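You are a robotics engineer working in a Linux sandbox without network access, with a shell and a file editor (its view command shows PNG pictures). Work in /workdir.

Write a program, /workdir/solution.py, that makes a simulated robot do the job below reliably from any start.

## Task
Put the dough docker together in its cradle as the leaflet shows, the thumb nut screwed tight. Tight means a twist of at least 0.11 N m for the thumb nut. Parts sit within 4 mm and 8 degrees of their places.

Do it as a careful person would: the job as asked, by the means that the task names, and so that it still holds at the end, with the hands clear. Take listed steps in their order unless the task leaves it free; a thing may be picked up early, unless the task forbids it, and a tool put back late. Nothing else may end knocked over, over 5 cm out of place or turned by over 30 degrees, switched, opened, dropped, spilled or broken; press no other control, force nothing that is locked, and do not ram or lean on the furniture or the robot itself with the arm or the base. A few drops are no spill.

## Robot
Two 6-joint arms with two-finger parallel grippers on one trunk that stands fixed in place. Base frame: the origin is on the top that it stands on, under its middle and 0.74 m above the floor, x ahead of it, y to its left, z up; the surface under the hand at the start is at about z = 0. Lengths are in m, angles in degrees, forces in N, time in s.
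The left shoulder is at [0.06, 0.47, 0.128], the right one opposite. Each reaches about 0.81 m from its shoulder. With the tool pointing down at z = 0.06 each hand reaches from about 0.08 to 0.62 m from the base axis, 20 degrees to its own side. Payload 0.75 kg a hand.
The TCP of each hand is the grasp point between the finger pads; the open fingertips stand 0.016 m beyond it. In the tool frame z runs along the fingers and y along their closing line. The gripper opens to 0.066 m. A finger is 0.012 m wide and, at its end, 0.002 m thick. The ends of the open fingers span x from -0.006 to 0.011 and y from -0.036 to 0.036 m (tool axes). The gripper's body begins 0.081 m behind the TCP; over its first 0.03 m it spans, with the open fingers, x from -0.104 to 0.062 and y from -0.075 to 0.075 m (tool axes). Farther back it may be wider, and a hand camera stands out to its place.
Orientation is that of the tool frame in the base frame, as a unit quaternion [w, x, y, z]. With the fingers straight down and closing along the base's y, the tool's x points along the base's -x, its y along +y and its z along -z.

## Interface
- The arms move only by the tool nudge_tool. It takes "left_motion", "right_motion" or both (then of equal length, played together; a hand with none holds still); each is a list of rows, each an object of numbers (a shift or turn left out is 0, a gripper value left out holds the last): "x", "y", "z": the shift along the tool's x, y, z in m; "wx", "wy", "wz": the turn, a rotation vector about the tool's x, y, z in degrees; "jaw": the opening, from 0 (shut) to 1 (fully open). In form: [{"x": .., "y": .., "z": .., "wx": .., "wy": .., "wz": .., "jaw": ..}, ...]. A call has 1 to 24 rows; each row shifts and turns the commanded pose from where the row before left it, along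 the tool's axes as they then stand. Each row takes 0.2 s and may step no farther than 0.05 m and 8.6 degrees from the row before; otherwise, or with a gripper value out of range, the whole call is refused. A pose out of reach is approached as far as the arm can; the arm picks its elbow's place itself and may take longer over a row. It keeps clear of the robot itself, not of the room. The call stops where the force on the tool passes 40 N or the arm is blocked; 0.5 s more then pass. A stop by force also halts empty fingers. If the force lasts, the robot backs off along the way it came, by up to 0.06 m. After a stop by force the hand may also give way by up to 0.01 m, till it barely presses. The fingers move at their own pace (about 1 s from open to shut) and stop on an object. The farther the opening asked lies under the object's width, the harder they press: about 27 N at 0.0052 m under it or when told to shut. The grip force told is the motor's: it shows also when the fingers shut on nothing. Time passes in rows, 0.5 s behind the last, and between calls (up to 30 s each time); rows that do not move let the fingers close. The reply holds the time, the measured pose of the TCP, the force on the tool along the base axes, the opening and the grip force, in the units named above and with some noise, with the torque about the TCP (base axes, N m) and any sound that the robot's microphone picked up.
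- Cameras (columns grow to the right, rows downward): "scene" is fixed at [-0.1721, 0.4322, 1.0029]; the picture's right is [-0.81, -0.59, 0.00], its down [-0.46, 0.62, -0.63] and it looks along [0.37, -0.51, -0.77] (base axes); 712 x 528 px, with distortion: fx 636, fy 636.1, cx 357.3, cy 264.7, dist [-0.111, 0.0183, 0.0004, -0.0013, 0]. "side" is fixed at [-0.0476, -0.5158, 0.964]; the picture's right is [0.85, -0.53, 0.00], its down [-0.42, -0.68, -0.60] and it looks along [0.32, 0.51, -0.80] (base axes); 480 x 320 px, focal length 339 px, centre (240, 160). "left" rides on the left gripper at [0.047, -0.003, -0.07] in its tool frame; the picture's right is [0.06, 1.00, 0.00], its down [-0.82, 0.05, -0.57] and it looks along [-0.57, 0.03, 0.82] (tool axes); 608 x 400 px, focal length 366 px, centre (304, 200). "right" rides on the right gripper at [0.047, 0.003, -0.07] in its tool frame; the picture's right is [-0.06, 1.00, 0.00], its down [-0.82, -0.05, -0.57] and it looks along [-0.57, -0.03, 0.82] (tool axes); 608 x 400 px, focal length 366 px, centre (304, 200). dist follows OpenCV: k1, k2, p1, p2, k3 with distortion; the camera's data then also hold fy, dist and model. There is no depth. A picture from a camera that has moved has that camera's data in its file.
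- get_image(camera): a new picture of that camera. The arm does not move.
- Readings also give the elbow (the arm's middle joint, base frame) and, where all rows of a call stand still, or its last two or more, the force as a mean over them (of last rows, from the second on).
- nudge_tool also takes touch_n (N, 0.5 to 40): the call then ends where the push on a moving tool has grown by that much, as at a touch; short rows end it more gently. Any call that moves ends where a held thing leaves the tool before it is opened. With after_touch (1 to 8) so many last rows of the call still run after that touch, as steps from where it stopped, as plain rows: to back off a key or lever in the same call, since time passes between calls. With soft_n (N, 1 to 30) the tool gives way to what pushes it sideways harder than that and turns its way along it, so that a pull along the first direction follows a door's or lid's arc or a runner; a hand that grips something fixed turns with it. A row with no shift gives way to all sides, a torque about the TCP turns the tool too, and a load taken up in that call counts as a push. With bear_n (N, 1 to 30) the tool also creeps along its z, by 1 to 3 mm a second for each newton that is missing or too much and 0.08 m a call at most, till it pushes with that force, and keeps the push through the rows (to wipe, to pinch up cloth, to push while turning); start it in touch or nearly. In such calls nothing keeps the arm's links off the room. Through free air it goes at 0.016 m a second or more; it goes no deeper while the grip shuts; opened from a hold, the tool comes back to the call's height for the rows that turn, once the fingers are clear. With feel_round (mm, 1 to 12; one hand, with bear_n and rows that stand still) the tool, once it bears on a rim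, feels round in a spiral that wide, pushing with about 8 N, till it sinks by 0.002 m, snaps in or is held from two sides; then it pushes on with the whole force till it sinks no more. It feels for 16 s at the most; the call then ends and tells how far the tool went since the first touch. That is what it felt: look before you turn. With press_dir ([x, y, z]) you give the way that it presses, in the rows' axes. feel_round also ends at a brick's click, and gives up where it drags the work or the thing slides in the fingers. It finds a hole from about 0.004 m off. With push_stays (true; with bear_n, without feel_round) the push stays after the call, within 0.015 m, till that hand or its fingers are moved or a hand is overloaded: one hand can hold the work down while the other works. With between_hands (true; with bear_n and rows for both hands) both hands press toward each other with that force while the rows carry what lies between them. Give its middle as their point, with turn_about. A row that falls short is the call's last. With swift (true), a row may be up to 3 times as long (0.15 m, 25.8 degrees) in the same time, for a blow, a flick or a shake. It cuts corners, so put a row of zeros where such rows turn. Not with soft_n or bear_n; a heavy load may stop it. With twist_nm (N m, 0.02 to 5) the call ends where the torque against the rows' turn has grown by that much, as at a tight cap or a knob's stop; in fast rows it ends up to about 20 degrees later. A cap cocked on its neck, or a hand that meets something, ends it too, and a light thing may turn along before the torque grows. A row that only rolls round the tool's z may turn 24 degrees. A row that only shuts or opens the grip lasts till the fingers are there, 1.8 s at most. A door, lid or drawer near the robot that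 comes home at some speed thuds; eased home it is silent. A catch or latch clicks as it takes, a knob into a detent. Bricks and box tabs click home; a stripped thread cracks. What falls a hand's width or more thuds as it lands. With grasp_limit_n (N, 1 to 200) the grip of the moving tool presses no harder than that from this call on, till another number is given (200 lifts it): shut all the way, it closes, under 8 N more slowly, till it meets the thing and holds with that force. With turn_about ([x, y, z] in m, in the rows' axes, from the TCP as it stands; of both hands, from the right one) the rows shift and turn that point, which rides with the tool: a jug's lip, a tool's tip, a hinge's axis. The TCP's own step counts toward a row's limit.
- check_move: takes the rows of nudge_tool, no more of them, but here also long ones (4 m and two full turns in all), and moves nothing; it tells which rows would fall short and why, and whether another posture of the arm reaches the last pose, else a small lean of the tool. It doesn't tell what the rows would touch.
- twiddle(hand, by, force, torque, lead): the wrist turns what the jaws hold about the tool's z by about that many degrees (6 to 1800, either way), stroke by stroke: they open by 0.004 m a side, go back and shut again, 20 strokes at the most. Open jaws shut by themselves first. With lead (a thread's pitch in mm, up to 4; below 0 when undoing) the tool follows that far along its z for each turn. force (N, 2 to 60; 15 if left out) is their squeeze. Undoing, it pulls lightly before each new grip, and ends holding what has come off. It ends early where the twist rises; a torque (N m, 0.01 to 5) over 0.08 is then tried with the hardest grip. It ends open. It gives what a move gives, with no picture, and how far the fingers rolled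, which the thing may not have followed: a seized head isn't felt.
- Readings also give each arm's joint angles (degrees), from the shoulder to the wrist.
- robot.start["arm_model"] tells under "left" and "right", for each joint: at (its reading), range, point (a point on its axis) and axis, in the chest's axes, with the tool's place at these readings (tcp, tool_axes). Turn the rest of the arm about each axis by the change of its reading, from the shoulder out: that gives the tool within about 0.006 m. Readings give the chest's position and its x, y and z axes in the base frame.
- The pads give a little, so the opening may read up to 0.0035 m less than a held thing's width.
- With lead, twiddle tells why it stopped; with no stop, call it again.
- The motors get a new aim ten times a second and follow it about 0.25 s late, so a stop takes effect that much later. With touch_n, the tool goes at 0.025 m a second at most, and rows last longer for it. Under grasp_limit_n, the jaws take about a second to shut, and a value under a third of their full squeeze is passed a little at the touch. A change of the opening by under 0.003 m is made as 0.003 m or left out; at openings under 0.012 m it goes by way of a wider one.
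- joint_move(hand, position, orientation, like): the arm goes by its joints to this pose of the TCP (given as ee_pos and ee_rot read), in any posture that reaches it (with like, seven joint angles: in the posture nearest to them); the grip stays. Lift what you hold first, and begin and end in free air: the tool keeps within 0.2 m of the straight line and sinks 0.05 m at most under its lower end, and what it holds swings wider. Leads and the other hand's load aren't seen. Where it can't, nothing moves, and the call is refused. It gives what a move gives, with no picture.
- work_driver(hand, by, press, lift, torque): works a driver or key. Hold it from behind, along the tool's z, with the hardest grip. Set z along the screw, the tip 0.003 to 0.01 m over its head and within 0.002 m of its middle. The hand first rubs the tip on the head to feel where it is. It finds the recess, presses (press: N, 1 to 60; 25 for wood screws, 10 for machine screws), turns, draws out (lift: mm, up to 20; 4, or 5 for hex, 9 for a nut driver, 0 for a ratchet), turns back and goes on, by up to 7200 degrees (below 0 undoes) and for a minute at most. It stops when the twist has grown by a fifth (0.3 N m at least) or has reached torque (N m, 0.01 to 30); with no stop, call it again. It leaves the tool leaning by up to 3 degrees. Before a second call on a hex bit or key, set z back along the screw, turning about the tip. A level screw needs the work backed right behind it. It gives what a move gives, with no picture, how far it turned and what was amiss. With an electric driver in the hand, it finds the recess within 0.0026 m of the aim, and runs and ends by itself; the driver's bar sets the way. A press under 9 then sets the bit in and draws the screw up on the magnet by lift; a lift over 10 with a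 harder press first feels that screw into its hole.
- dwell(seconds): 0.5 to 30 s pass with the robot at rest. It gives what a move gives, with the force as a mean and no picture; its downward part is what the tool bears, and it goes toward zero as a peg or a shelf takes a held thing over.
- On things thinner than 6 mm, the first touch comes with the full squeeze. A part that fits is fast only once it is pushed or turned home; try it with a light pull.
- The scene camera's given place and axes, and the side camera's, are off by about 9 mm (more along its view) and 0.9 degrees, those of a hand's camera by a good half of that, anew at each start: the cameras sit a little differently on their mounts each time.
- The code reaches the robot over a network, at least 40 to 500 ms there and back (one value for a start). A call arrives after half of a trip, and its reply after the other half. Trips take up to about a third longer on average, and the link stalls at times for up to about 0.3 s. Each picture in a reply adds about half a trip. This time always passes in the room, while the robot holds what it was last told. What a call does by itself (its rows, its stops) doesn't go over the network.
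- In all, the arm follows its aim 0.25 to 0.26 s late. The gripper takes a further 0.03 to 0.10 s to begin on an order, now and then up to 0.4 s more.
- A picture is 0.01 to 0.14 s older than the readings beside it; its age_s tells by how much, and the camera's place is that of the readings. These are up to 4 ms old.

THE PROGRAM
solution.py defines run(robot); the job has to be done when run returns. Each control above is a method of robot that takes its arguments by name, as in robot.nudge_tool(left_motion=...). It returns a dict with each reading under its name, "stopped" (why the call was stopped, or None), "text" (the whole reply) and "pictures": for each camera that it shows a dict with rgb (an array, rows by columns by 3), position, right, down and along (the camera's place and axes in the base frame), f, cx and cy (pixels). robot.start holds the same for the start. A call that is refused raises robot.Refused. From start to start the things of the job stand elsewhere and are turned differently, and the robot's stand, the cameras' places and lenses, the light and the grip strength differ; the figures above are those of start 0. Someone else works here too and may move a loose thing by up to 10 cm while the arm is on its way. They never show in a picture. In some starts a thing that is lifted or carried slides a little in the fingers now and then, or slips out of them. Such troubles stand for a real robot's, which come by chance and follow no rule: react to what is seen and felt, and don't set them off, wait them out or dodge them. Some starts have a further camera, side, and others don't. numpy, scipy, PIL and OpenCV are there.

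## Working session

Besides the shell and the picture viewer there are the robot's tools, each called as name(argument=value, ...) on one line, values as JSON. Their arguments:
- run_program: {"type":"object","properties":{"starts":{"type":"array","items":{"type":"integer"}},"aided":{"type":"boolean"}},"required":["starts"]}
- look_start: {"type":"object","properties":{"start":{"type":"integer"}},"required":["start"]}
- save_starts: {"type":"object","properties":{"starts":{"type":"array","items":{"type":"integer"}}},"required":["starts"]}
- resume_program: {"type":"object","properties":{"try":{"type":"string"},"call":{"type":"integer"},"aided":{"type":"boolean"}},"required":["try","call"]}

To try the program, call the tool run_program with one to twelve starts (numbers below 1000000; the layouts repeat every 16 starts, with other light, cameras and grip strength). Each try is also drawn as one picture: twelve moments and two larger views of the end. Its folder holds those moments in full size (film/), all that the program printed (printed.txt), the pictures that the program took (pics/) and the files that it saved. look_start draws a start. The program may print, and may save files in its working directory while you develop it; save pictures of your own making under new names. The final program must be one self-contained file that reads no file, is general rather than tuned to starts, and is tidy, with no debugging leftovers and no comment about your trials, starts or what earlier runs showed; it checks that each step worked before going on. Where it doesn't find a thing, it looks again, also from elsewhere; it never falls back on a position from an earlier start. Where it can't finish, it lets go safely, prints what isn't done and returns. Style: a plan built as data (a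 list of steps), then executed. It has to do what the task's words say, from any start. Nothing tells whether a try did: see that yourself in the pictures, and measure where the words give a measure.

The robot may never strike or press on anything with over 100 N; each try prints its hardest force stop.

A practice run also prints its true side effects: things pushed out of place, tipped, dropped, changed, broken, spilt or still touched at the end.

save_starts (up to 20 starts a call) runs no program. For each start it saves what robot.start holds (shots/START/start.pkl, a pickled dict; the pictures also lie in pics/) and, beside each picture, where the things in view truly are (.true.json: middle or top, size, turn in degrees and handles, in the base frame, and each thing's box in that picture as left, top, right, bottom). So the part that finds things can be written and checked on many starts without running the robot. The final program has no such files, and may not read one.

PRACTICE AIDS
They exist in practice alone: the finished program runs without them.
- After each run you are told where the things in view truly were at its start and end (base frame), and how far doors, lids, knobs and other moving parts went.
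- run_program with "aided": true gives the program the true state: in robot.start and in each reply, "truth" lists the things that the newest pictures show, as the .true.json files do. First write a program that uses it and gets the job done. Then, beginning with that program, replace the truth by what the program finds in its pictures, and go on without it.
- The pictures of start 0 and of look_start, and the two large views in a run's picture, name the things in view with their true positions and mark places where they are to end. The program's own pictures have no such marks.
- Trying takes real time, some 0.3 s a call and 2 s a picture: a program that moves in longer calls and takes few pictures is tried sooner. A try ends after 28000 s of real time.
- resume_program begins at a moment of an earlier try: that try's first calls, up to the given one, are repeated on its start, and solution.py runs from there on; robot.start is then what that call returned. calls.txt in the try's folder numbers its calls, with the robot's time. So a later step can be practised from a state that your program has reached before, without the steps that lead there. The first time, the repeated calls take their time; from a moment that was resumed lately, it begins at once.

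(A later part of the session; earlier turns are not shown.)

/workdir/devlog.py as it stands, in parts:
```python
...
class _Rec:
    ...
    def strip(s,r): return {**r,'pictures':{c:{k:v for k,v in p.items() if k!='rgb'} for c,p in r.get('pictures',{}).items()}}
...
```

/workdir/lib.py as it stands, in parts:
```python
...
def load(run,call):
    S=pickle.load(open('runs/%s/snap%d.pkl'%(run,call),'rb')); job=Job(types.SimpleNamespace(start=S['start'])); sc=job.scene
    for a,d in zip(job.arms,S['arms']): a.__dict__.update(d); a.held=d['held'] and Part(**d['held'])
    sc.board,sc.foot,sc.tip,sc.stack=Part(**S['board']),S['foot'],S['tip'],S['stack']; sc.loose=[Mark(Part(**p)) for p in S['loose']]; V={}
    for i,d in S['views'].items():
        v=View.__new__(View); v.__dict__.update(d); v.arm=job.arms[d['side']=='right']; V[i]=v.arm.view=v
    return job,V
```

```bash
cd /workdir && cat src/e_plan.py src/g_run.py
```

```text
# ---------------------------------------------------------------- choosing poses and ways

def hand_spheres(opening, held=None):
    """Spheres (x, y, z, radius) in the tool frame that cover the hand and what it holds."""
    spheres = [(x, y, -0.096, 0.02) for x in (-0.015, 0.015) for y in np.linspace(-0.062, 0.062, 9)]
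    spheres += [(0.051, y, -0.08, 0.017) for y in (-0.013, 0, 0.013)] + [(0.04, 0, -0.107, 0.025)]
    spheres += [(x, y, -0.115, 0.024) for x in (-0.048, -0.068, -0.087) for y in (-0.006, 0.006)]
    spheres += [(0, 0, z, 0.05) for z in (-0.14, -0.17, -0.2)]
    for depth in (0.0017, 0.005, 0.009, 0.0145, 0.021, 0.029, 0.039, 0.052, 0.068, 0.085):
        radius, half = 0.0015 + 0.125 * depth, min(0.005 + 0.366 * depth, 0.03)
        spheres += [(PAD_X + x * (half - radius), y * (opening / 2 + radius), FINGERTIP - depth, radius + 0.03 * depth)
                    for x in (-1, 0, 1) for y in (-1, 1)]
    if held:
        radius, half = SHAPES[held.kind]
        points = np.vstack([spokes(12), spokes(6) / 2]) * (radius - half)
        spheres += [(*point, half) for point in held.centre + points @ held.axes.T]
    return np.array(spheres)


def room(arm, q, spheres, solids):
    """The least gap between the solids and the hand or forearm, at each set of joint angles."""
    elbow, wrist, tcp, axes = links(q + arm.error[:6])
    forearm = wrist[..., None, :] + (elbow - wrist)[..., None, :] * np.linspace(0.12, 1, 7)[:, None]
    points = np.concatenate([tcp[..., None, :] + spheres[:, :3] @ axes.swapaxes(-1, -2), forearm], -2)
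    points, radii = points + arm.shoulder + arm.error[6:9], np.r_[spheres[:, 3], [0.045] * 7]
    least = np.full(q.shape[:-1], 0.03)
    for solid in solids:
        if (solid.gap(points[..., ::7, :]) < 0.09).any():
            least = np.minimum(least, (solid.gap(points) - radii).min(-1))
    return least


def lean_of(axes):
    return degrees_between(axes[..., 2], -UP)


def stage_of(held, at_hand):
    """How often a part that is held like this has to be laid down before it can be threaded."""
    tilt = degrees_between(held.normal, -UP)
    tilt = tilt if held.kind == 'nut' else min(tilt, 180 - tilt)
    return 2 if tilt > 98 or abs(held.normal[1]) > 0.7 else int(tilt > 8.5 or not at_hand)


@dataclass(eq=False)
class Pose:
    """A pose of a hand at work, and what speaks against it."""
    arm: Arm
    tcp: np.ndarray
    axes: np.ndarray
    cost: float
    opening: float
    width: float = 0.0

    def back(self, distance):
        return self.tcp - self.axes[:, 2] * distance


class Planner:
    """Chooses grasps, places to lay parts down, and free ways between them."""

    def __init__(self, scene):
        self.scene = scene

    @property
    def threader(self):
        return min(self.scene.arms, key=lambda arm: norm(self.scene.foot - arm.shoulder))

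    def rank(self, arm, tcp, axes, cost, stops, opening, obstacles, limit=np.inf, slack=0.0):
        """The poses, cheapest first, that the arm reaches with room to spare at all the stops about them."""
        q = arm.solve(tcp[:, None] + stops, axes[:, None])
        cost = cost + 0.01 * lean_of(axes) + 0.15 * abs(q[:, 0, 5]) + 0.2 * abs(q[:, 0, 3])
        cost = cost + 3 * np.maximum(0.65 - q[..., 2].min(1), 0) + 3 * np.maximum(q[..., 4].max(1) - 2.03, 0)
        order = np.argsort(cost)
        order = order[(arm.allows(q - 0.02) & arm.allows(q + 0.02)).all(1)[order]]
        spheres, poses = hand_spheres(opening), []
        for batch in np.split(order, range(32, len(order), 32)):
            if not len(batch) or cost[batch[0]] > limit:
                break
            beside, below = (room(arm, q[batch], spheres, solids).min(1) for solids in (obstacles, self.scene.ground()))
            total = cost[batch] + 5e4 * np.maximum(0.01 - beside, 0) ** 2 + 1e3 * np.maximum(0.001 - below, 0)
            poses += [Pose(arm, tcp[i], axes[i], price, opening)
                      for i, price, free in zip(batch, total, (beside > 0.001) & (below > 0.0002)) if free and price < limit]
            limit = min([limit] + [pose.cost + slack for pose in poses])
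        return sorted(poses, key=lambda pose: pose.cost)

    def grasp(self, part, ignore=None, under=3, keep=None):
        """The best grasp of a part that leaves it at a stage under the given one, or None."""
        part = part if part.kind == 'nut' else part.facing(UP)
        radius, half = SHAPES[part.kind]
        spins = turn(2, np.radians(np.arange(15, 360, 30) if part.kind == 'wheel' else np.arange(0, 360, 10)))
        middle, deepest = 0.0 if part.kind == 'nut' else 0.003, min(half - 0.0012, 0.0058)
        seats = [(middle, deepest, 0), (middle, 0.002, 0.3), (middle, 0.0005, 0.6), (-0.001, deepest, 0.7), (0.007, deepest, 0.7)]
        holds = [(turn(1, np.radians(tilt)) @ DOWN, 2 * radius, seats, 0.02 * abs(tilt)) for tilt in sorted(range(-175, 181, 5), key=abs)]
        holds += [(turn(0, np.pi / 2), 2 * half, [(0.003, 0.003, 0), (0.003, -0.003, 0.6)], 1.5)]
        obstacles, best = self.scene.obstacles(ignore), None
        for hold, width, seats, penalty in holds:
            axes = part.axes @ spins @ hold
            axes = axes[lean_of(axes) < 55]
            for arm, (across, depth, shallow), gap in itertools.product(self.scene.arms, seats, (0.012, 0.006)):
                stage, limit = stage_of(Part(part.kind, part.centre, hold.T), arm is self.threader), best.cost if best else np.inf
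                cost = 2.5 * stage + penalty + shallow + 80 * (0.012 - gap) + 2 * abs(axes[:, 2, 1])
                if keep:
                    change = norm((axes - keep.axes).reshape(-1, 9))
                    cost = cost + change + 5 * ((change > 0.3) | (arm is not keep.arm))
                if stage >= under or not (cost < limit).any():
                    continue
                tcp = part.centre - axes @ [across, 0, FINGERTIP - depth]
                stops = np.stack([axes[:, :, 2] * -back for back in (0, NEAR, STANDOFF)] + [0 * tcp + UP * LIFT], 1)
                poses = self.rank(arm, tcp, axes, cost, stops, min(width + gap, OPENING), obstacles, limit)
                if poses:
                    best, poses[0].width = poses[0], width
        return best

    def landing(self, arm):
        """Where and how to lay the held part down so that it can be taken up again in a better way."""
        scene, (radius, half) = self.scene, SHAPES[arm.held.kind]
        held = arm.held if arm.held.kind == 'nut' else arm.held.facing(-UP)
        stage = max(stage_of(held, True), 1)
        rests = [(lean, way) for lean in np.radians((0, 22, 44) if stage == 1 else (90,)) for way in spokes(12 if lean else 1)]
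        spins = turn(2, np.radians(np.arange(0, 360, 15)))
        axes = np.concatenate([upright(UP * np.cos(lean) + way * np.sin(lean)) @ spins @ held.axes.T for lean, way in rests])
        axes = np.repeat(axes[lean_of(axes) < 55], 3, 0)
        lean, drop = np.radians(degrees_between(axes @ held.normal, UP)), np.resize([0.001, 0.003, 0.006], len(axes))
        offsets = UP * (radius * np.sin(lean) + half * np.cos(lean) + drop)[:, None] - axes @ held.centre
        stops = np.stack([axes[:, :, 2] * -back for back in (0, NEAR, STANDOFF)], 1)
        obstacles = scene.obstacles()
        for spot in self.free_spots(arm, radius + 0.01 * lean.min(), obstacles):
            poses = self.rank(arm, spot + offsets, axes, 300 * drop + 3 * lean, stops, min(arm.width + 0.01, OPENING),
                              obstacles, 3 * lean.min() + 1.4 * stage, stage - 1)
            for pose in poses[:1 if stage == 1 else 12]:
                after = self.grasp(scene.settled(held.moved(pose.tcp, pose.axes)), under=stage)
                if after and after.cost < 5 * stage - 2.5:
                    return pose
        raise Trouble(f'there is no room to lay the {held.kind} down')

    def free_spots(self, arm, radius, obstacles):
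        """Level places that both this hand and the threading one reach, the roomiest and nearest first."""
        floor = self.scene.floor
        spots = lattice(np.arange(0.1, 0.5, 0.0125), np.arange(-0.4, 0.4, 0.0125), [0])
        spots = spots[floor(spots, radius + 0.02) == floor(spots, -radius - 0.006)]
        spots[:, 2] = floor(spots)
        space = np.min([solid.gap(spots + UP * up) for solid in obstacles for up in (0.005, 0.08)], 0) - radius
        beyond = sum(np.maximum(norm((spots - hand.shoulder)[:, :2]) - 0.55, 0) for hand in (arm, self.threader))
        cost = np.where(space > 0.012, 40 * np.maximum(0.05 - space, 0) + 20 * beyond + 2 * norm(spots - arm.pose()[0]), np.inf)
        for _ in range(30):
            if cost.min() < np.inf:
                spot = spots[cost.argmin()]
                cost[norm(spots - spot) < 0.02] = np.inf
                yield spot

    def on_axle(self, arm, roll):
        """The tool's axes that set the held part square to the axle, a wheel with a pin toward the handle."""
        scene, held = self.scene, arm.held.facing(-UP)
        axle = unit(scene.tip - scene.foot)
        square = rot(np.cross(UP, axle)) @ scene.board.axes
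        axes = square @ turn(2, np.radians(np.arange(0, 360, 30 if held.kind == 'wheel' else 10))) @ held.axes.T
        tcp = scene.on_axle(TIP_HEIGHT + SHAPES[held.kind][1] + HOVER) - axes @ held.centre
        drop = TIP_HEIGHT + SHAPES[held.kind][1] + HOVER - self.release_height(held)
        stops = np.tile(-axle * np.linspace(0, drop, 5)[:, None], (len(tcp), 1, 1))
        cost = 0.5 * abs(arm.solve(tcp, axes)[:, 5] - roll)
        poses = self.rank(arm, tcp, axes, cost, stops, min(arm.width + 0.008, OPENING), scene.frame()[:6])
        if not poses:
            raise Trouble('the hand cannot get over the axle')
        return poses[0]

    def lookouts(self, arm, axes, height):
        """Joint angles at which the tip shows well past the held part: beside it, behind it and across from it."""
        view = arm.in_tool_frame(arm.clear_of_held(arm.view))
        offsets = lattice(np.arange(-0.1, 0.05, 0.003), np.arange(-0.09, 0.091, 0.003), [height])
        around = np.vstack([ring(radius, 0.004, 12)[0] for radius in (0.005, 0.008, 0.011, 0.014)])
        q = arm.solve(self.scene.tip - offsets @ axes.T, axes)
        cost = norm(offsets) - 0.25 * view.sees(view.project(offsets[:, None] + around)).mean(1) + ~arm.allows(q)
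        across = offsets[:, 1] * np.sign((self.scene.tip - arm.pose()[0]) @ axes[:, 1])
        sectors = across > 0.02, (abs(across) < 0.02) & (offsets[:, 0] < -0.02), across < -0.02
        return [q[sector][cost[sector].argmin()] for sector in sectors if cost[sector].min() < 0.5]

    def release_height(self, held):
        """Where a part is let go: just over its seat, or as low as the tip lets the hand's body come."""
        return max(self.scene.stack_top + SHAPES[held.kind][1] + 0.002, TIP_HEIGHT - 0.069 - held.centre[2])

    def vantage(self, arm, point, distance, yaw):
        """Joint angles that have a point in clear view at some distance from the camera."""
        axes = pointing(arm.heading(point) + yaw)
        for _ in range(3):
            q = arm.stretch_to(point - axes @ (arm.camera_place + np.array([-0.458, 0, 0.889]) * distance), axes)
            axes = arm.pose(q)[1]
        return q

    def in_sight(self, arm, q, point):
        ray = np.linspace(point + UP * 0.03, arm.camera(q)[0], 40)
        return all(solid.gap(ray).min() > 0.005 for solid in self.scene.frame())

    def is_free(self, arm, q, gap=0.012):
        return arm.allows(q) and room(arm, q, hand_spheres(arm.width, arm.held), self.scene.obstacles() + self.scene.ground()) > gap

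    def route(self, arm, goal):
        """Corners of a short way to the goal that keeps its distance from everything."""
        spheres, solids = hand_spheres(arm.width, arm.held), self.scene.obstacles() + self.scene.ground()
        nodes = [arm.home]
        for tcp, axes in map(arm.pose, (arm.q, goal)):
            inward = unit((arm.shoulder - tcp) * [1, 1, 0])
            places = [tcp - axes[:, 2] * back for back in (0.03, 0.07)]
            places += [np.r_[tcp[:2], height] + inward * pull for height in (0.1, 0.16, 0.225, 0.27) for pull in (0, 0.08)
                       if height > tcp[2] + 0.01]
            nodes += [arm.stretch_to(place, axes) for place in places]
        nodes = np.array([arm.q, goal] + [q for q in nodes if self.is_free(arm, q, 0.002)])
        gaps = room(arm, nodes, spheres, solids)
        queue, done = [(0.0, 0.0, True, (0,))], set()
        while queue:
            _, cost, checked, way = heapq.heappop(queue)
            if way[-1] in done:
                continue
            if not checked:
                along = room(arm, joint_line(*nodes[list(way[-2:])], 0.008), spheres, solids)
                if along.min() > min(0.014, gaps[list(way[-2:])].min() - 0.002):
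                    cost += 2 * np.maximum(0.02 - along, 0).sum()
                    heapq.heappush(queue, (cost + sweep(nodes[way[-1]], goal), cost, True, way))
                continue
            if way[-1] == 1:
                return nodes[list(way[1:])]
            done.add(way[-1])
            for index in set(range(len(nodes))) - done:
                further = cost + sweep(nodes[way[-1]], nodes[index]) + 0.03
                heapq.heappush(queue, (further + sweep(nodes[index], goal), further, False, way + (index,)))
        raise Trouble(f'the {arm.side} arm has no free way')
# ---------------------------------------------------------------- the plan

@dataclass
class Step:
    name: str
    skill: object
    arguments: tuple = ()
    attempts: int = 14


def make_plan():
    plan = [Step('find the frame and the parts', Job.survey, attempts=4)]
    plan += [Step(f'thread part {place}, a {kind}', Job.thread, (kind,)) for place, kind in enumerate(STACK, 1)]
    return plan + [Step('start the thumb nut', Job.start_nut),
                   Step('tighten the thumb nut', Job.tighten_nut, attempts=7),
                   Step('stand the frame upright', Job.stand_frame, attempts=3),
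                   Step('take the hands away', Job.clear, attempts=4)]


def perform(job, step, refused):
    """Attempt a step until it has worked; gives whether it has."""
    for attempt in range(step.attempts):
        job.attempt = attempt
        try:
            if attempt:
                job.recover()
            step.skill(job, *step.arguments)
            return True
        except (Trouble, refused) as trouble:
            print(f'{step.name}: {trouble}')
    return False


def run(robot):
    job, plan = Job(robot), make_plan()
    for index, step in enumerate(plan):
        if not perform(job, step, robot.Refused):
            print('Not done:', '; '.join(step.name for step in plan[index:]))
            perform(job, plan[-1], robot.Refused)
            return
    print('The dough docker is assembled.')
```

```bash
cd /workdir && cat src/f_job.py
```

```text
# ---------------------------------------------------------------- the job

class Job:
    """The skills that the steps of the plan call on."""

    def __init__(self, robot):
        self.arms = [Arm(robot, side) for side in ('left', 'right')]
        self.scene = Scene(self.arms)
        self.planner = Planner(self.scene)
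        self.lost_at = None
        self.attempt = 0
        self.footed = self.at_axle = False

    def go(self, arm, q):
        """Take an arm to these joint angles, and the other one out of its way first."""
        for other in self.arms:
            if other is not arm and sweep(other.q, other.home) > 0.03:
                other.travel(self.planner.route(other, other.home))
        arm.travel(self.planner.route(arm, q))

    def glance(self, arm):
        """Take a picture and bring the scene up to date; gives the view and the parts in it."""
        view = arm.look()
        seen = self.scene.observe(view)
        self.scene.adjust(1)
        return arm.register(view), seen

    # Finding

    def tour(self):
        """Look the table over with both hands, from a little elsewhere at each attempt; gives the views."""
        views, shift = [], 0.015 * (self.attempt % 3) * (-1) ** self.attempt
        for arm in self.arms:
            arm.travel([arm.home])
        for arm in self.arms:
            arm.jaws(OPENING)
            for x, y, yaw, lean in SURVEY:
                place = np.array([x + shift, shift - y, SURVEY_HEIGHT]) * arm.mirror
                arm.travel([arm.stretch_to(place, pointing(-yaw * arm.mirror[1], lean))])
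                views.append(arm.look())
            arm.travel([arm.home])
        return views

    def survey(self):
        """Calibrate the hands, and find the board and the parts."""
        views = self.tour()
        for arm in self.arms:
            arm.calibrate_camera([view for view in views if view.arm is arm])
        self.scene.sketch(views)
        self.scene.chart(views)

    def choose(self, kind):
        """A part of a kind that can be grasped: well seen ones first, and those that the stack will crowd."""
        marks = [mark for mark in self.scene.loose if mark.part.kind == kind]
        marks.sort(key=lambda mark: (mark.part.quality < 0.75, norm(mark.part.centre - self.scene.foot)))
        return next((mark for mark in marks if self.planner.grasp(mark.part, mark)), None)

    def peek(self, point, yaws):
        """Take a picture of a point on the table, if a hand can get a clear view of it."""
        arms = sorted(self.arms, key=lambda arm: norm(point - arm.shoulder))
        for arm, distance, yaw in itertools.product(arms, (0.22, 0.3), yaws):
            q = self.planner.vantage(arm, point, distance, yaw)
            if self.planner.is_free(arm, q) and self.planner.in_sight(arm, q, point):
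                arm.jaws(OPENING)
                self.go(arm, q)
                self.glance(arm)
                return

    def search(self, kind):
        """Look for a part from place after place, beginning where one was last lost."""
        scene = self.scene
        start = scene.foot if self.lost_at is None else self.lost_at * [1, 1, 0]
        points = start + lattice(np.arange(-7, 8) * 0.1, np.arange(-9, 10) * 0.12, [0])
        points = sorted(filter(scene.may_hold_parts, points), key=lambda point: norm(point - start))
        for yaws, point in itertools.product(((0, 60, -60), (90, -90, 140)), points):
            with contextlib.suppress(Trouble):
                self.peek(point, yaws)
            mark = self.choose(kind)
            if mark:
                return mark
        raise Trouble(f'no {kind} that can be grasped was found')

    # Picking up and laying down

    def sight(self, arm, mark, grasp):
        """Look at a part again and plan its grasp anew; gives the grasp and where the part shows from here."""
        view, seen = self.glance(arm)
        if mark not in seen:
            self.lost_at = mark.part.centre
            self.scene.loose = [other for other in self.scene.loose if other is not mark]
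            raise Trouble(f'the {mark.part.kind} is not where it was')
        part = fit([view], mark.part, (1, 1, 0.001))
        part = Part(part.kind, part.centre, mark.part.axes, part.quality)
        grasp = self.planner.grasp(part, mark, keep=grasp)
        if grasp is None:
            raise Trouble(f'the {part.kind} cannot be grasped')
        return grasp, part

    def pick(self, mark):
        """Close in on a part, looking at it on the way, and lift it; gives the arm that holds it."""
        grasp, back = self.planner.grasp(mark.part, mark), STANDOFF
        if grasp is None:
            raise Trouble(f'the {mark.part.kind} cannot be grasped')
        for _ in range(6):
            arm, last = grasp.arm, grasp
            arm.jaws(grasp.opening)
            if back == STANDOFF:
                self.go(arm, arm.solve(grasp.back(STANDOFF), grasp.axes))
            else:
                arm.line(grasp.back(NEAR), grasp.axes)
            grasp, part = self.sight(arm, mark, last)
            same = grasp.arm is arm and norm(rotvec(grasp.axes.T @ last.axes)) < 0.3 and norm(grasp.tcp - last.tcp) < 0.008
            if same and back == NEAR:
                break
            back = NEAR if same else STANDOFF
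        else:
            raise Trouble(f'the {mark.part.kind} does not look the same twice')
        self.scene.loose.remove(mark)
        self.lost_at = part.centre
        self.take(arm, grasp, part)
        return arm

    def take(self, arm, grasp, part):
        arm.jaws(grasp.opening)
        arm.settle(grasp.back(0.014), grasp.axes)
        if arm.line(grasp.tcp, grasp.axes, 0.005) @ grasp.axes[:, 2] < -0.004:
            raise Trouble(f'the fingers do not get down round the {part.kind}')
        arm.settle(grasp.tcp, grasp.axes, 0.0015, 0.001, 3)
        arm.jaws(0)
        if not arm.holds(grasp.width):
            arm.jaws(grasp.opening)
            raise Trouble(f'the fingers did not close on the {part.kind}')
        arm.held = part.seen_from(*arm.pose())
        arm.held.centre[1] = 0
        arm.line(grasp.tcp + UP * LIFT, grasp.axes)
        arm.measure_held(arm.look())

    def lay_down(self, arm):
        """Put the held part on a free spot, after a look at both; gives its mark."""
        for _ in range(4):
            pose, held = self.planner.landing(arm), arm.held
            self.go(arm, arm.solve(pose.back(STANDOFF), pose.axes))
            with contextlib.suppress(Trouble):
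                arm.measure_held(self.glance(arm)[0])
            spot = held.moved(pose.tcp, pose.axes).centre
            free = min(solid.gap(spot) for solid in self.scene.obstacles()) > SHAPES[held.kind][0] + 0.01
            if free and degrees_between(held.normal, arm.held.normal) < 8:
                break
        else:
            raise Trouble(f'the {held.kind} cannot be laid down')
        tcp = spot - pose.axes @ arm.held.centre
        arm.line(tcp + UP * 0.008, pose.axes)
        arm.line(tcp, pose.axes, 0.004, learn=True)
        mark = Mark(self.scene.settled(arm.release(pose.opening)))
        self.scene.marks.append(mark)
        self.scene.loose.append(mark)
        self.lost_at = spot
        arm.line(pose.back(STANDOFF), pose.axes)
        seen = self.glance(arm)[1]
        return min((other for other in seen if other.part.kind == held.kind and norm(other.part.centre - spot) < 0.03),
                   key=lambda other: norm(other.part.centre - spot), default=mark)

    def fetch(self, kind):
        """Get a part of a kind squarely into the threading hand, laying it down in between if need be."""
        arm, mark = next((arm for arm in self.arms if arm.held), None), None
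        for _ in range(5):
            if arm is None:
                arm = self.pick(mark or self.choose(kind) or self.search(kind))
            if arm.held.quality and not stage_of(arm.held, arm is self.planner.threader):
                return arm
            arm, mark = None, self.lay_down(arm)
        raise Trouble(f'the {kind} does not come to lie squarely in the hand')

    # Threading

    def line_up(self, arm, roll=0.0):
        """Measure the tip from three sides, and hold the part just over it."""
        scene, views = self.scene, []
        self.at_axle = True
        for q in self.planner.lookouts(arm, self.planner.on_axle(arm, roll).axes, 0.032 + 0.01 * (self.attempt % 3)):
            self.go(arm, q)
            views.append(arm.look())
        arm.measure_held(views[-1])
        scene.find_tip([arm.clear_of_held(view) for view in views])
        if not scene.stack and not self.footed:
            scene.foot, self.footed = scene.tip * [1, 1, 0], True
        for _ in range(3):
            if stage_of(arm.held, True):
                raise Trouble(f'the {arm.held.kind} has turned in the fingers')
            pose, held = self.planner.on_axle(arm, arm.q[5]), arm.held
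            arm.line(pose.back(0.006), pose.axes)
            arm.settle(pose.tcp, pose.axes, 0.0007)
            arm.measure_held(arm.look())
            if norm(arm.held.centre - held.centre) < 0.0008 and degrees_between(held.normal, arm.held.normal) < 4:
                return pose
        raise Trouble(f'the {held.kind} keeps sliding in the fingers')

    def lower(self, arm, pose, depths, step):
        """Lower the part from over the tip by stages; it must follow freely."""
        axle = unit(self.scene.tip - self.scene.foot)
        for depth in depths:
            short = arm.line(pose.tcp - axle * (HOVER + depth), pose.axes, step) @ axle
            if short > (0.004 if arm.force @ axle > 5 else 0.0065):
                raise Trouble(f'the {arm.held.kind} does not go down the axle')

    def rise(self, arm, pose):
        """Go back up along the axle until the fingers are clear of the tip."""
        arm.line(pose.tcp + unit(self.scene.tip - self.scene.foot) * 0.012, pose.axes)

    def seek(self, kind, height):
        """Look, from several sides if need be, for a part on the axle at a height; gives it, or None."""
        arm, part = self.planner.threader, None
        arm.jaws(OPENING)
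        for yaw in (0, 45, -45):
            axes = pointing(arm.heading(self.scene.tip) + yaw + 10 * (self.attempt % 2))
            self.go(arm, arm.solve(self.scene.tip - axes @ [-0.04, 0, 0.04], axes))
            part = self.scene.on_stack(arm.look(), kind, height)
            if part:
                return part
        self.lost_at = self.scene.foot
        return part

    def inspect(self, kind, height):
        part = self.seek(kind, height)
        if part is None:
            raise Trouble(f'the {kind} does not show in its place on the axle')
        self.at_axle = False
        return part

    def has_landed(self, kind, height):
        """Whether a part that left the fingers near the axle has got onto it after all."""
        if not self.at_axle or self.planner.threader.held:
            return False
        part, self.at_axle = self.seek(kind, height), False
        return part is not None

    def slide_on(self, arm):
        """Take the held part down the axle and let it go."""
        pose, (radius, half) = self.line_up(arm), SHAPES[arm.held.kind]
        deepest = TIP_HEIGHT + half - self.planner.release_height(arm.held)
        try:
            self.lower(arm, pose, (0.002, 0.007, 0.012), 0.003)
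            self.lower(arm, pose, np.linspace(0.012, deepest, int(deepest / 0.03) + 2)[1:], 0.006)
            arm.release(pose.opening)
        except Trouble:
            if arm.held is None or arm.holds(2 * radius):
                raise
            arm.release(pose.opening)
        finally:
            self.rise(arm, pose)

    def thread(self, kind):
        height = self.scene.stack_top + SHAPES[kind][1]
        if not self.has_landed(kind, height):
            self.slide_on(self.fetch(kind))
            self.inspect(kind, height)
        self.scene.stack.append(kind)

    # The nut

    def start_nut(self):
        """Set the nut on the tip and give it a first turn."""
        if self.has_landed('nut', NUT_STARTED):
            return
        arm = self.fetch('nut')
        pose = self.line_up(arm, WOUND_BACK)
        try:
            self.lower(arm, pose, (0.001, 0.004), 0.003)
        except Trouble:
            self.rise(arm, pose)
            raise
        try:
            arm.line(pose.back(-HOVER - 0.006), pose.axes)
            arm.roll(STROKE - np.degrees(arm.q[5] - WOUND_BACK), 12, twist_nm=0.08)
        finally:
            arm.release(0.044)
            arm.line(pose.back(0.012), arm.pose()[1])
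        self.inspect('nut', NUT_STARTED)

    def grip_nut(self, arm, nut, axes):
        """Look at the nut on the axle, take hold of it and bring the frame upright; gives the nut."""
        nut, seat = self.scene.on_stack(arm.look(), 'nut', nut.centre[2], nut.centre), axes[:, 2] * 0.0102
        if nut is None:
            raise Trouble('the nut does not show under the hand')
        arm.settle(nut.centre - seat, axes, tries=4)
        arm.jaws(0)
        if not arm.holds(2 * SHAPES['nut'][0]):
            raise Trouble('the fingers did not close on the nut')
        nut.centre[:2] = self.scene.foot[:2]
        arm.line(nut.centre - seat - UP * 0.0015, axes, 0.003)
        return nut

    def over_nut(self, arm, nut):
        """Open the hand over the nut with the wrist wound back; gives the tool's axes."""
        axes = arm.pose(np.r_[arm.solve(nut.centre, DOWN)[:5], WOUND_BACK])[1]
        arm.jaws(0.044)
        self.go(arm, arm.solve(nut.centre + UP * 0.038, axes))
        return axes

    def draw_up(self, arm):
        """Turn the seated nut on by small steps; gives whether it is tight."""
        for _ in range(6):
            arm.roll(4, 1)
            twist = arm.twist() - ROLL_FRICTION
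            if twist > 1.4 * TIGHT:
                break
        return twist > 1.1 * TIGHT

    def tighten_nut(self):
        """Screw the nut down stroke by stroke until it stands the twist asked for."""
        arm = self.planner.threader
        nut = None if arm.held else self.seek('nut', (NUT_STARTED + NUT_HOME) / 2)
        if nut is None:
            self.start_nut()
            nut = self.inspect('nut', NUT_STARTED)
        axes = self.over_nut(arm, nut)
        try:
            for _ in range(14):
                nut = self.grip_nut(arm, nut, axes)
                if arm.roll(STROKE, 12, twist_nm=0.08) and self.draw_up(arm):
                    break
                arm.jaws(0.044)
                arm.roll(np.degrees(WOUND_BACK - arm.q[5]), 23)
            else:
                raise Trouble('the nut does not get tight')
        finally:
            arm.jaws(0.044)
            arm.line(arm.pose()[0] + UP * 0.035, arm.pose()[1])
        if self.inspect('nut', NUT_HOME).centre[2] > NUT_HOME + 0.003:
            raise Trouble('the nut is stuck over its seat')

    def stand_frame(self):
        """Stand the frame upright again if the work has rocked it in its cradle."""
        arm = self.planner.threader
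        for _ in range(3):
            nut = self.inspect('nut', NUT_HOME)
            if norm((nut.centre - self.scene.foot)[:2]) < 0.002:
                return
            axes = self.over_nut(arm, nut)
            try:
                self.grip_nut(arm, nut, axes)
            finally:
                arm.jaws(0.044)
                arm.line(arm.pose()[0] + UP * 0.035, axes)

    # Ending

    def let_go_of_lost(self):
        """Forget a part that has left the fingers, and draw back a hand that is near the table."""
        for arm in self.arms:
            if arm.held:
                arm.jaws(0)
            if arm.held and arm.width < 0.005:
                self.lost_at, arm.held = arm.pose()[0], None
            tcp, axes = arm.pose()
            if tcp[2] < 0.06:
                arm.line(tcp - axes[:, 2] * 0.03, axes)

    def recover(self):
        """Get ready for another attempt; after several, put everything down and look the table over again."""
        self.let_go_of_lost()
        if self.attempt % 4 == 0:
            self.clear()
            self.scene.chart(self.tour())

    def clear(self):
        """Put down what the hands still hold, and take them away."""
        self.let_go_of_lost()
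        for arm in self.arms:
            if arm.held:
                self.lay_down(arm)
        for arm in self.arms:
            if self.scene.board is None:
                arm.travel([arm.home])
            else:
                self.go(arm, arm.home)
```

```bash
cd /workdir && cat t47.py && cat devlog.py && cat lib.py && cat ed.py && ls runs | tail -20 && cat t30.py
```

```text
import pickle,glob,re,sys
for run in sorted(sum([glob.glob(p) for p in sys.argv[1:]],[])):
    T=open(run+'/log.txt').read()
    if '=== start_nut' not in T: continue
    part=T[T.index('=== start_nut'):T.index('=== tighten_nut') if '=== tighten_nut' in T else None].split('\n'); lines=[l for l in part if '  line' in l][-4:]
    L=pickle.load(open(run+'/log.pkl','rb')); c=int(lines[0].split()[0]); h='left' if 'left_motion' in L[c][1] else 'right'
    z=lambda i:[round(t['centre'][2]*1e3) for t in L[i][2].get('truth',[]) if t['name']=='thumb nut']
    print(run[5:],[l for l in part if ' tip ' in l][-1].split('tip')[1].split('q')[0],' | '.join(l.split('line')[1].strip() for l in lines[:3]))
    print('      nut z',[z(i) for i in range(c-1,c+7)],'hand z',[round(L[i][2][h+'_ee_pos'][2]*1e3,1) for i in range(c-1,c+5)],'Fz',[L[i][2][h+'_wrist_force'][2] for i in range(c+2,c+5)])
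# ---- development only
import pickle as _pk, time as _time, traceback as _tb
_KIND={'pin wheel':'wheel','wheel spacer':'spacer','end bush':'bush','thumb nut':'nut'}
class _Rec:
    def __init__(s,robot):
        s.robot,s.start,s.Refused=robot,robot.start,robot.Refused; s.log=[('start',{},s.strip(robot.start))]; s.truth=robot.start.get('truth'); s.t=0
    def strip(s,r): return {**r,'pictures':{c:{k:v for k,v in p.items() if k!='rgb'} for c,p in r.get('pictures',{}).items()}}
    def __getattr__(s,name):
        def call(**k):
            try: r=getattr(s.robot,name)(**k)
            except s.Refused as e:
                s.log.append((name,k,{'refused':str(e)})); _p('REFUSED',name,e); raise
            s.log.append((name,k,s.strip(r))); s.t=r.get('t',s.t)
            if r.get('pictures'): s.truth=r.get('truth')
            if r['stopped']: _p('STOPPED',r['stopped'])
            for l in r['text'].split('\n'):
                if 'sound' in l or 'hear' in l: _p('SOUND',l)
            return r
        return call
_R=None; _F=None
def _f(x):
    if isinstance(x,np.ndarray): return '['+' '.join('%.1f'%v for v in x.ravel())+']'
    return '%.3f'%x if isinstance(x,float) else str(x)
def _p(*a): print('%4d %5.0fs'%(len(_R.log)-1,_R.t),*map(_f,a),file=_F,flush=True)
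def _near(kind,c):
    T=[t for t in _R.truth or [] if _KIND.get(t['name'])==kind]
    if not T: return ''
    t=min(T,key=lambda t:norm(t['centre']-c)); return 'err%s tilt %s yaw %s'%(_f((c-t['centre'])*1e3),t['tilt'],t['yaw'])
def _frame(): return [(t['centre'],t['tilt']) for t in _R.truth or [] if t['name']=='docker frame']
def _wrap(cls,name,after=None,before=None):
    f=getattr(cls,name)
    def g(s,*a,**k):
        if before: before(s,*a,**k)
        r=f(s,*a,**k)
        if after: after(s,r,*a,**k)
        return r
    setattr(cls,name,g)
def _tilt(n): return np.degrees(n[:2]*np.sign(n[2]))
def _hooks():
    _wrap(Job,'survey',lambda s,r:(_p('survey foot',s.scene.foot*1e3,'yaw',np.degrees(s.scene.board.axes[1,0]),'q',s.scene.board.quality,_frame()),[_p(a.side,np.degrees(a.error[:6]),a.error[6:9]*1e3,np.degrees(a.error[9:]),a.camera_shift*1e3) for a in s.arms],
        _p('loose',' '.join('%s(%.0f,%.0f)%.2f'%(m.part.kind[0],*m.part.centre[:2]*1e3,m.part.quality) for m in s.scene.loose))))
    _wrap(Job,'thread',before=lambda s,kind:_p('=== THREAD',len(s.scene.stack)+1,kind))
    _wrap(Job,'search',before=lambda s,kind:_p('SEARCH',kind))
    _wrap(Job,'recover',before=lambda s:_p('RECOVER',_frame()))
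    _wrap(Job,'sight',lambda s,r,arm,*a:_p('sight',arm.side,r[1].centre*1e3,'q',r[1].quality,_tilt(r[1].normal),_near(r[1].kind,r[1].centre),'cost',r[0].cost,'lean %.0f'%lean_of(r[0].axes)))
    _wrap(Job,'lay_down',lambda s,r,arm:_p('laid',r.part.centre*1e3,len(r.sightings)))
    _wrap(Arm,'measure_held',lambda s,r,v:_p('held',s.held.centre*1e3,_tilt(s.held.normal),'q',s.held.quality,'w',s.width*1e3))
    _wrap(Arm,'settle',lambda s,r,tcp,axes,*a,**k:_p('settle',(s.pose()[0]-tcp)@axes*1e3,len(_R.log)-s._n),lambda s,*a,**k:setattr(s,'_n',len(_R.log)))
    _wrap(Scene,'find_tip',lambda s,r,v:_p('tip',r.centre*1e3,'q',r.quality,r.shown,[round(fit([w],r,(1e-4,1e-4,1e-4),0.001,(1,)).quality,2).item() for w in v],'off',(r.centre-s.foot)[:2]*1e3,_frame()))
    _wrap(Scene,'on_stack',lambda s,r,v,kind,*h:_p('on_stack',r and _f(r.centre*1e3),r and r.quality,r and '%.0f'%((np.degrees(np.arctan2(r.axes[1,0],r.axes[0,0]))+15)%30-15),r and _near(kind,r.centre),_frame()))
    _wrap(Arm,'line',lambda s,r,*a,**k:_p('  line',r*1e3,'F',s.force) if _tb.extract_stack()[-3].name in('lower','take','lay_down','start_nut') else None)
    _wrap(Arm,'twist',lambda s,r:_p('twist',r))
    for n in('start_nut','tighten_nut','stand_frame'): _wrap(Job,n,before=lambda s,n=n:_p('===',n))
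    Trouble.__init__=lambda s,*a:(Exception.__init__(s,*a),_p('TROUBLE',*a))[0]
_run=run
def run(robot):
    global _R,_F
    _F=_F or open('log.txt','w'); _R=_Rec(robot); _hooks(); t=_time.process_time()
    try: _run(_R)
    except Exception: _p(_tb.format_exc()); print(_tb.format_exc()[-600:])
    finally:
        _p('END cpu %.0f s'%(_time.process_time()-t),'pictures',sum(n=='get_image' for n,_,_ in _R.log))
        if getattr(robot,'replay',False) is not True: _pk.dump(_R.log,open('log.pkl','wb'))
import glob,pickle,types,time,sys
for _f in sorted(glob.glob('/workdir/src/[a-y]_*.py')): exec(compile(open(_f).read(),_f,'exec'))
np.set_printoptions(precision=4,suppress=True,linewidth=170)
KIND={'pin wheel':'wheel','wheel spacer':'spacer','end bush':'bush','thumb nut':'nut'}
def old_views(run):
    """views of an old log, through the new Arm class"""
    L=pickle.load(open(run+'/log.pkl','rb')); rb=types.SimpleNamespace(start=L[0][2]); arms={h:Arm(rb,h) for h in('left','right')}; out=[]
    for n,k,r in L[1:]:
        if 'right_ee_pos' in r:
            for a in arms.values(): a.note(r)
        for cam in r.get('pictures',{}):
            if cam in arms:
                rb.get_image=lambda camera: r; v=arms[cam].look(); v.truth=r.get('truth'); out.append(v)
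    return out,arms,L[0][2]
def draw(v,parts=(),mask=True):
    im=np.clip(v.soft,0,255).astype(np.uint8)[...,::-1].copy()
    if mask: im[~v.free]=im[~v.free]//2+np.array([70,0,70],np.uint8)
    for p in parts:
        P=outline(p.kind,(v.eye-p.centre)@p.axes,True)[0]
        for u in v.project(p.centre+P@p.axes.T):
            if abs(u).max()<2000: cv2.circle(im,tuple(int(round(x*16)) for x in u),10,(0,255,0) if p.quality>0.6 else (0,0,255),-1,cv2.LINE_AA,4)
        u=v.project(p.centre)
        if abs(u).max()<2000: cv2.putText(im,'%s %.2f'%(p.kind[0],p.quality),(int(u[0])+12,int(u[1])-12),0,0.45,(255,255,0),1)
    return im
def sheet(ims,cols,path='v/m.png',s=1):
    ims=[cv2.resize(i,None,fx=s,fy=s,interpolation=cv2.INTER_AREA if s<1 else cv2.INTER_CUBIC) for i in ims]; ims+=[np.zeros_like(ims[0])]*(-len(ims)%cols)
    cv2.imwrite(path,np.vstack([np.hstack(ims[i:i+cols]) for i in range(0,len(ims),cols)]))
def load(run,call):
    S=pickle.load(open('runs/%s/snap%d.pkl'%(run,call),'rb')); job=Job(types.SimpleNamespace(start=S['start'])); sc=job.scene
    for a,d in zip(job.arms,S['arms']): a.__dict__.update(d); a.held=d['held'] and Part(**d['held'])
    sc.board,sc.foot,sc.tip,sc.stack=Part(**S['board']),S['foot'],S['tip'],S['stack']; sc.loose=[Mark(Part(**p)) for p in S['loose']]; V={}
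    for i,d in S['views'].items():
        v=View.__new__(View); v.__dict__.update(d); v.arm=job.arms[d['side']=='right']; V[i]=v.arm.view=v
    return job,V
def sub(f,*pairs):
    s=open('/workdir/src/'+f).read()
    for a,b in zip(pairs[::2],pairs[1::2]):
        assert s.count(a)==1,(s.count(a),a); s=s.replace(a,b)
    open('/workdir/src/'+f,'w').write(s)
def between(f,start,end,new):
    s=open('/workdir/src/'+f).read(); assert s.count(start)==1,(s.count(start),start); i=s.index(start); j=s.index(end,i) if end else len(s)
    open('/workdir/src/'+f,'w').write(s[:i]+new+s[j:])
005_start4
006_start1
007_start1
008_start1
009_start1
010_start0
010_start1
011_start0
011_start4
012_start0
012_start1
012_start9
013_start0
013_start11
013_start12
013_start15
013_start2
013_start3
013_start5
013_start6
from t28 import *
def work(st):
    sc=truth_scene(st); pl=Planner(sc); out=[]; T0=time.time(); n=0
    for a in sc.arms: a.q=a.home
    def go(a,q,tag):
        try:
            t=time.time(); w=pl.route(a,q)
            if time.time()-t>2 or len(w)>4: out.append('  route %s %d corners %.1f s'%(tag,len(w),time.time()-t))
        except Trouble as e: out.append('  route %s %s'%(tag,e))
        a.q=q
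    for kind in STACK+['nut']:
        ms=sorted([m for m in sc.loose if m.part.kind==kind],key=lambda m:norm(m.part.centre-sc.foot))
        m=next((m for m in ms if pl.grasp(m.part,m)),None)
        if m is None: out.append('NONE for %s'%kind); m=ms[0]; sc.loose.remove(m); sc.stack.append(kind); continue
        for it in range(4):
            g=pl.grasp(m.part,m); a=g.arm; tag='%s %s'%(kind,np.round(m.part.centre,3)); n+=1
            for o in sc.arms:
                if o is not a and norm(o.q-o.home)>0.01: go(o,o.home,'home')
            if g.cost-2.5*g.stage>1.5: out.append('%s %s cost %.2f stage %d lean %d'%(tag,a.side,g.cost,g.stage,lean_of(g.axes)))
            a.width=g.opening; go(a,a.solve(g.back(STANDOFF),g.axes),'to '+tag)
            a.held=m.part.seen_from(g.tcp,g.axes); a.width=2*SHAPES[kind][0]; sc.loose.remove(m); a.q=a.solve(g.tcp+UP*LIFT,g.axes)
            if g.stage==0: break
            t=time.time()
            try: p=pl.landing(a)
            except Trouble as e: out.append('%s %s'%(tag,e)); break
            if time.time()-t>2 or p.cost>1.5: out.append('  landing %s %.1f s cost %.2f lean %d'%(tag,time.time()-t,p.cost,lean_of(p.axes)))
            go(a,a.solve(p.back(STANDOFF),p.axes),'land '+tag); m=Mark(sc.settled(a.held.moved(p.tcp,p.axes))); sc.loose.append(m); a.held=None
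        try:
            p=pl.on_axle(a); go(a,a.solve(p.back(0.02),p.axes),'axle '+tag)
            if p.cost>1.5: out.append('  on_axle %s cost %.2f'%(tag,p.cost))
        except Trouble as e: out.append('%s %s'%(tag,e))
        a.held=None
        if kind!='nut': sc.stack.append(kind)
    return n,time.time()-T0,out
if __name__=='__main__':
    from multiprocessing import Pool
    for st,(n,t,o) in enumerate(Pool(2).map(work,range(16))):
        print('layout',st,n,'grasps %.1f s'%t)
        for l in o: print('   ',l)
```

```bash
cd /workdir && export OMP_NUM_THREADS=1 OPENBLAS_NUM_THREADS=1 && cat > t47.py <<'E'
import pickle,glob,re,sys
for run in sorted(sum([glob.glob(p) for p in sys.argv[1:]],[])):
    try: T=open(run+'/log.txt').read()
    except Exception: continue
    if '=== start_nut' not in T: continue
    part=T[T.index('=== start_nut'):T.index('=== tighten_nut') if '=== tighten_nut' in T else None].split('\n'); lines=[l for l in part if '  line' in l][-4:]
    if not lines: continue
    L=pickle.load(open(run+'/log.pkl','rb')); c=int(lines[0].split()[0]); h='left' if 'left_motion' in L[c][1] else 'right'
    z=lambda i:[round(t['centre'][2]*1e3,1) for t in L[i][2].get('truth',[]) or [] if t['name']=='thumb nut']
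    print(run[5:],[l for l in part if ' tip ' in l][-1].split('tip')[1].split('q')[0],' | '.join(l.split('line')[1].strip() for l in lines[:3]))
    g=lambda i,k,s=1:round(L[i][2][h+k][2]*s,1) if h+k in L[i][2] else None
    print('      nut z',[z(i) for i in range(c-1,c+7)],'hand z',[g(i,'_ee_pos',1e3) for i in range(c-1,c+6)],'Fz',[g(i,'_wrist_force') for i in range(c-1,c+6)])
E
python t47.py 'runs/01[1-3]*'; grep -n -A32 '=== start_nut' runs/013_start11/log.txt | cut -c1-220; (time python t30.py) 2>&1 | tail -70
```

```text
012_start1  [283.2 -29.9 175.2]  [0.5 0.2 -0.0] F [-0.4 0.0 -1.6] | [0.5 0.2 1.5] F [2.7 3.4 2.0] | [0.5 -0.2 3.4] F [4.1 2.7 4.6]
      nut z [[186.0], [182.0], [181.0], [181.0], [180.0], [180.0], [180.0], [180.0]] hand z [None, 193.4, 191.9, 191.8, 191.2, 191.2, 215.9] Fz [None, -1.6, 2.0, 4.6, -0.8, 0.7, -2.5]
012_start9  [288.4 -142.0 175.3]  [-0.3 0.3 -1.2] F [-0.5 -0.4 -2.2] | [-0.1 0.8 1.7] F [-0.4 1.1 4.8] | [-0.2 0.2 3.6] F [0.3 -0.1 2.7]
      nut z [[187.0], [181.0], [181.0], [181.0], [180.0], [180.0], [180.0], [180.0]] hand z [None, 192.9, 192.8, 192.7, 191.8, 191.7, 209.3] Fz [None, -2.2, 4.8, 2.7, 0.8, -0.2, 0.0]
013_start0  [231.3 -128.9 175.8]  [0.6 1.6 0.6] F [0.4 1.2 0.4] | [0.8 0.6 0.8] F [-0.4 0.2 -1.8] | [1.0 0.6 2.8] F [0.4 1.7 3.1]
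      nut z [[188.0], [183.0], [181.0], [181.0], [180.0], [180.0], [180.0], [180.0]] hand z [None, 195.1, 192.3, 192.3, 191.6, 191.7, 210.1] Fz [None, 0.4, -1.8, 3.1, 0.8, -0.2, -1.2]
013_start11  [286.0 16.7 175.3]  [2.0 -1.8 1.8] F [0.3 -2.0 1.2] | [2.0 -1.9 4.8] F [0.5 -2.1 1.6] | [1.6 -2.0 6.3] F [-0.4 -0.6 0.0]
      nut z [[190.0], [184.0], [184.0], [184.0], [183.0], [183.0], [181.0], [181.0]] hand z [None, 198.2, 198.2, 197.7, 197.1, 197.3, 197.2] Fz [None, 1.2, 1.6, 0.0, -0.2, 5.1, 1.0]
013_start12  [281.3 -133.0 175.7]  [1.4 1.1 4.2] F [-1.3 -1.3 -0.6] | [1.1 0.4 3.7] F [-0.3 0.2 -0.9] | [0.7 1.0 4.3] F [0.0 1.0 -1.0]
      nut z [[190.0], [187.0], [183.0], [182.0], [181.0], [180.0], [180.0], [180.0]] hand z [None, 199.3, 195.8, 194.5, 193.4, 193.4, 193.4] Fz [None, -0.6, -0.9, -1.0, -2.7, -2.4, -1.0]
013_start15  [283.4 -32.1 175.7]  [0.1 -0.1 -1.3] F [1.2 2.4 0.5] | [-0.1 -0.5 1.7] F [0.8 0.9 1.5] | [-0.1 -0.7 3.8] F [-0.1 -1.0 1.1]
      nut z [[186.0], [181.0], [181.0], [181.0], [179.0], [179.0], [180.0], [180.0]] hand z [None, 193.7, 193.7, 193.9, 192.7, 192.8, 192.5] Fz [None, 0.5, 1.5, 1.1, 3.8, 2.6, 0.8]
013_start2  [283.7 -80.6 175.2]  [0.2 0.3 -0.5] F [0.3 -0.4 0.8] | [0.4 0.2 1.7] F [2.1 1.9 4.2] | [0.5 0.1 3.7] F [1.1 -0.5 3.1]
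      nut z [[187.0], [182.0], [181.0], [181.0], [180.0], [180.0], [180.0], [180.0]] hand z [None, 190.5, 189.7, 189.7, 188.6, 188.5, 188.7] Fz [None, 0.8, 4.2, 3.1, 0.5, 0.8, -0.1]
013_start3  [226.1 -133.3 175.6]  [0.1 -0.9 -0.1] F [-0.2 -0.4 -0.9] | [0.5 -0.4 1.6] F [0.2 -0.3 -0.3] | [0.8 0.1 3.5] F [0.4 0.0 3.0]
      nut z [[187.0], [182.0], [181.0], [181.0], [180.0], [180.0], [180.0], [180.0]] hand z [None, 192.7, 191.4, 191.4, 190.6, 190.3, 207.8] Fz [None, -0.9, -0.3, 3.0, 0.6, -0.2, -1.3]
013_start5  [287.1 -33.4 175.4]  [0.5 -0.2 0.7] F [2.1 1.5 1.3] | [0.2 0.0 1.4] F [0.2 1.5 -0.3] | [0.2 -0.1 3.4] F [1.4 1.8 2.1]
      nut z [[187.0], [183.0], [181.0], [181.0], [180.0], [180.0], [180.0], [180.0]] hand z [None, 193.9, 191.6, 191.6, 191.2, 189.8, 213.4] Fz [None, 1.3, -0.3, 2.1, 1.9, 0.8, -1.4]
013_start6  [280.8 -31.9 175.3]  [-0.2 0.6 -1.1] F [1.5 1.3 0.6] | [-0.1 0.6 1.9] F [1.3 2.1 3.9] | [-0.3 1.0 3.8] F [1.1 0.4 3.5]
      nut z [[187.0], [181.0], [181.0], [181.0], [180.0], [180.0], [180.0], [180.0]] hand z [None, 191.8, 191.8, 191.8, 190.8, 190.9, 211.6] Fz [None, 0.6, 3.9, 3.5, 2.0, -0.7, -0.6]
309: 637  1045s === start_nut
310- 640  1050s sight left [361.9 170.7 23.4] q 0.818 [-0.0 0.0] err[-2.1 2.7 0.4] tilt 0 yaw -106.0 cost 0.030 lean 0
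311- 642  1052s sight left [362.3 170.3 23.3] q 0.860 [-0.0 0.0] err[-1.7 2.3 0.3] tilt 0 yaw -106.0 cost 0.024 lean 0
312- 645  1056s settle [0.5 -0.6 -1.3] 3
313- 646  1057s   line [-0.5 -0.1 1.6] F [-1.9 0.7 -0.6]
314- 649  1061s settle [-1.0 -0.6 -1.0] 3
315- 651  1064s   line [-0.4 0.1 -2.5] F [-0.6 0.4 -0.7]
316- 652  1064s held [1.4 0.0 11.8] [1.9 -2.9] q 0.868 w 27.000
317- 658  1076s held [1.3 -0.1 11.9] [3.6 -0.2] q 0.972 w 27.000
318- 658  1076s tip [286.0 16.7 175.3] q 0.871 0.668 [0.82, 0.0, 0.93] off [0.6 4.7] [([0.381, 0.011, 0.095], 2)]
319- 671  1092s settle [1.1 -0.6 -3.0] 12
320- 672  1092s held [1.4 -0.1 11.7] [4.0 0.6] q 0.940 w 27.000
321- 673  1094s   line [2.0 -1.8 1.8] F [0.3 -2.0 1.2]
322- 674  1095s   line [2.0 -1.9 4.8] F [0.5 -2.1 1.6]
323- 675  1097s   line [1.6 -2.0 6.3] F [-0.4 -0.6 0.0]
324- 679  1106s   line [1.0 -0.7 7.2] F [-2.2 2.5 -1.3]
325- 683  1114s on_stack [285.3 16.6 181.5] 0.798 0 err[-0.7 2.6 0.5] tilt 1 yaw 97.0 [([0.381, 0.011, 0.095], 1)]
326- 683  1114s === tighten_nut
327- 685  1116s on_stack [285.3 16.5 181.3] 0.808 -1 err[-0.7 2.5 0.3] tilt 1 yaw 97.0 [([0.381, 0.011, 0.095], 1)]
328- 689  1124s on_stack [285.7 14.2 181.4] 0.855 0 err[-0.3 0.2 0.4] tilt 1 yaw 97.0 [([0.381, 0.011, 0.095], 1)]
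329- 693  1130s settle [0.9 -1.6 -0.4] 4
330- 699  1142s on_stack [285.3 9.6 181.4] 0.857 0 err[0.3 0.6 0.4] tilt 0 yaw 169.0 [([0.381, 0.01, 0.095], 0)]
331- 703  1147s settle [1.3 -0.4 -3.1] 4
332- 709  1161s on_stack [284.5 9.6 180.3] 0.874 3 err[0.5 0.6 0.3] tilt 0 yaw -119.0 [([0.38, 0.01, 0.095], 0)]
333- 713  1166s settle [2.4 -1.5 -3.9] 4
334- 719  1180s on_stack [284.7 9.7 179.5] 0.853 5 err[-0.3 0.7 0.5] tilt 0 yaw -47.0 [([0.38, 0.01, 0.095], 0)]
335- 723  1184s settle [0.8 -0.8 -1.4] 4
336- 729  1198s on_stack [284.3 8.5 178.7] 0.776 3 err[0.3 -0.5 0.7] tilt 1 yaw 24.0 [([0.38, 0.01, 0.095], 1)]
337- 733  1202s settle [1.3 -0.4 -3.3] 4
338- 739  1217s on_stack [285.6 8.9 177.6] 0.844 1 err[-0.4 -0.1 0.6] tilt 0 yaw 102.0 [([0.381, 0.01, 0.095], 0)]
339- 743  1222s settle [2.6 -0.7 -0.5] 4
340- 749  1235s on_stack [284.1 9.9 176.8] 0.879 2 err[0.1 0.9 0.8] tilt 0 yaw 175.0 [([0.38, 0.01, 0.095], 0)]
341- 753  1240s settle [0.7 -0.4 -1.6] 4
multiprocessing.pool.RemoteTraceback: 
"""
Traceback (most recent call last):
  File "/workdir/t30.py", line 19, in work
    if g.cost-2.5*g.stage>1.5: out.append('%s %s cost %.2f stage %d lean %d'%(tag,a.side,g.cost,g.stage,lean_of(g.axes)))
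                  ^^^^^^^
AttributeError: 'Pose' object has no attribute 'stage'
"""

The above exception was the direct cause of the following exception:

Traceback (most recent call last):
  File "/workdir/t30.py", line 37, in <module>
    for st,(n,t,o) in enumerate(Pool(2).map(work,range(16))):
                                ~~~~~~~~~~~^^^^^^^^^^^^^^^^
AttributeError: 'Pose' object has no attribute 'stage'

real	0m1.116s
user	0m1.612s
sys	0m0.096s
```

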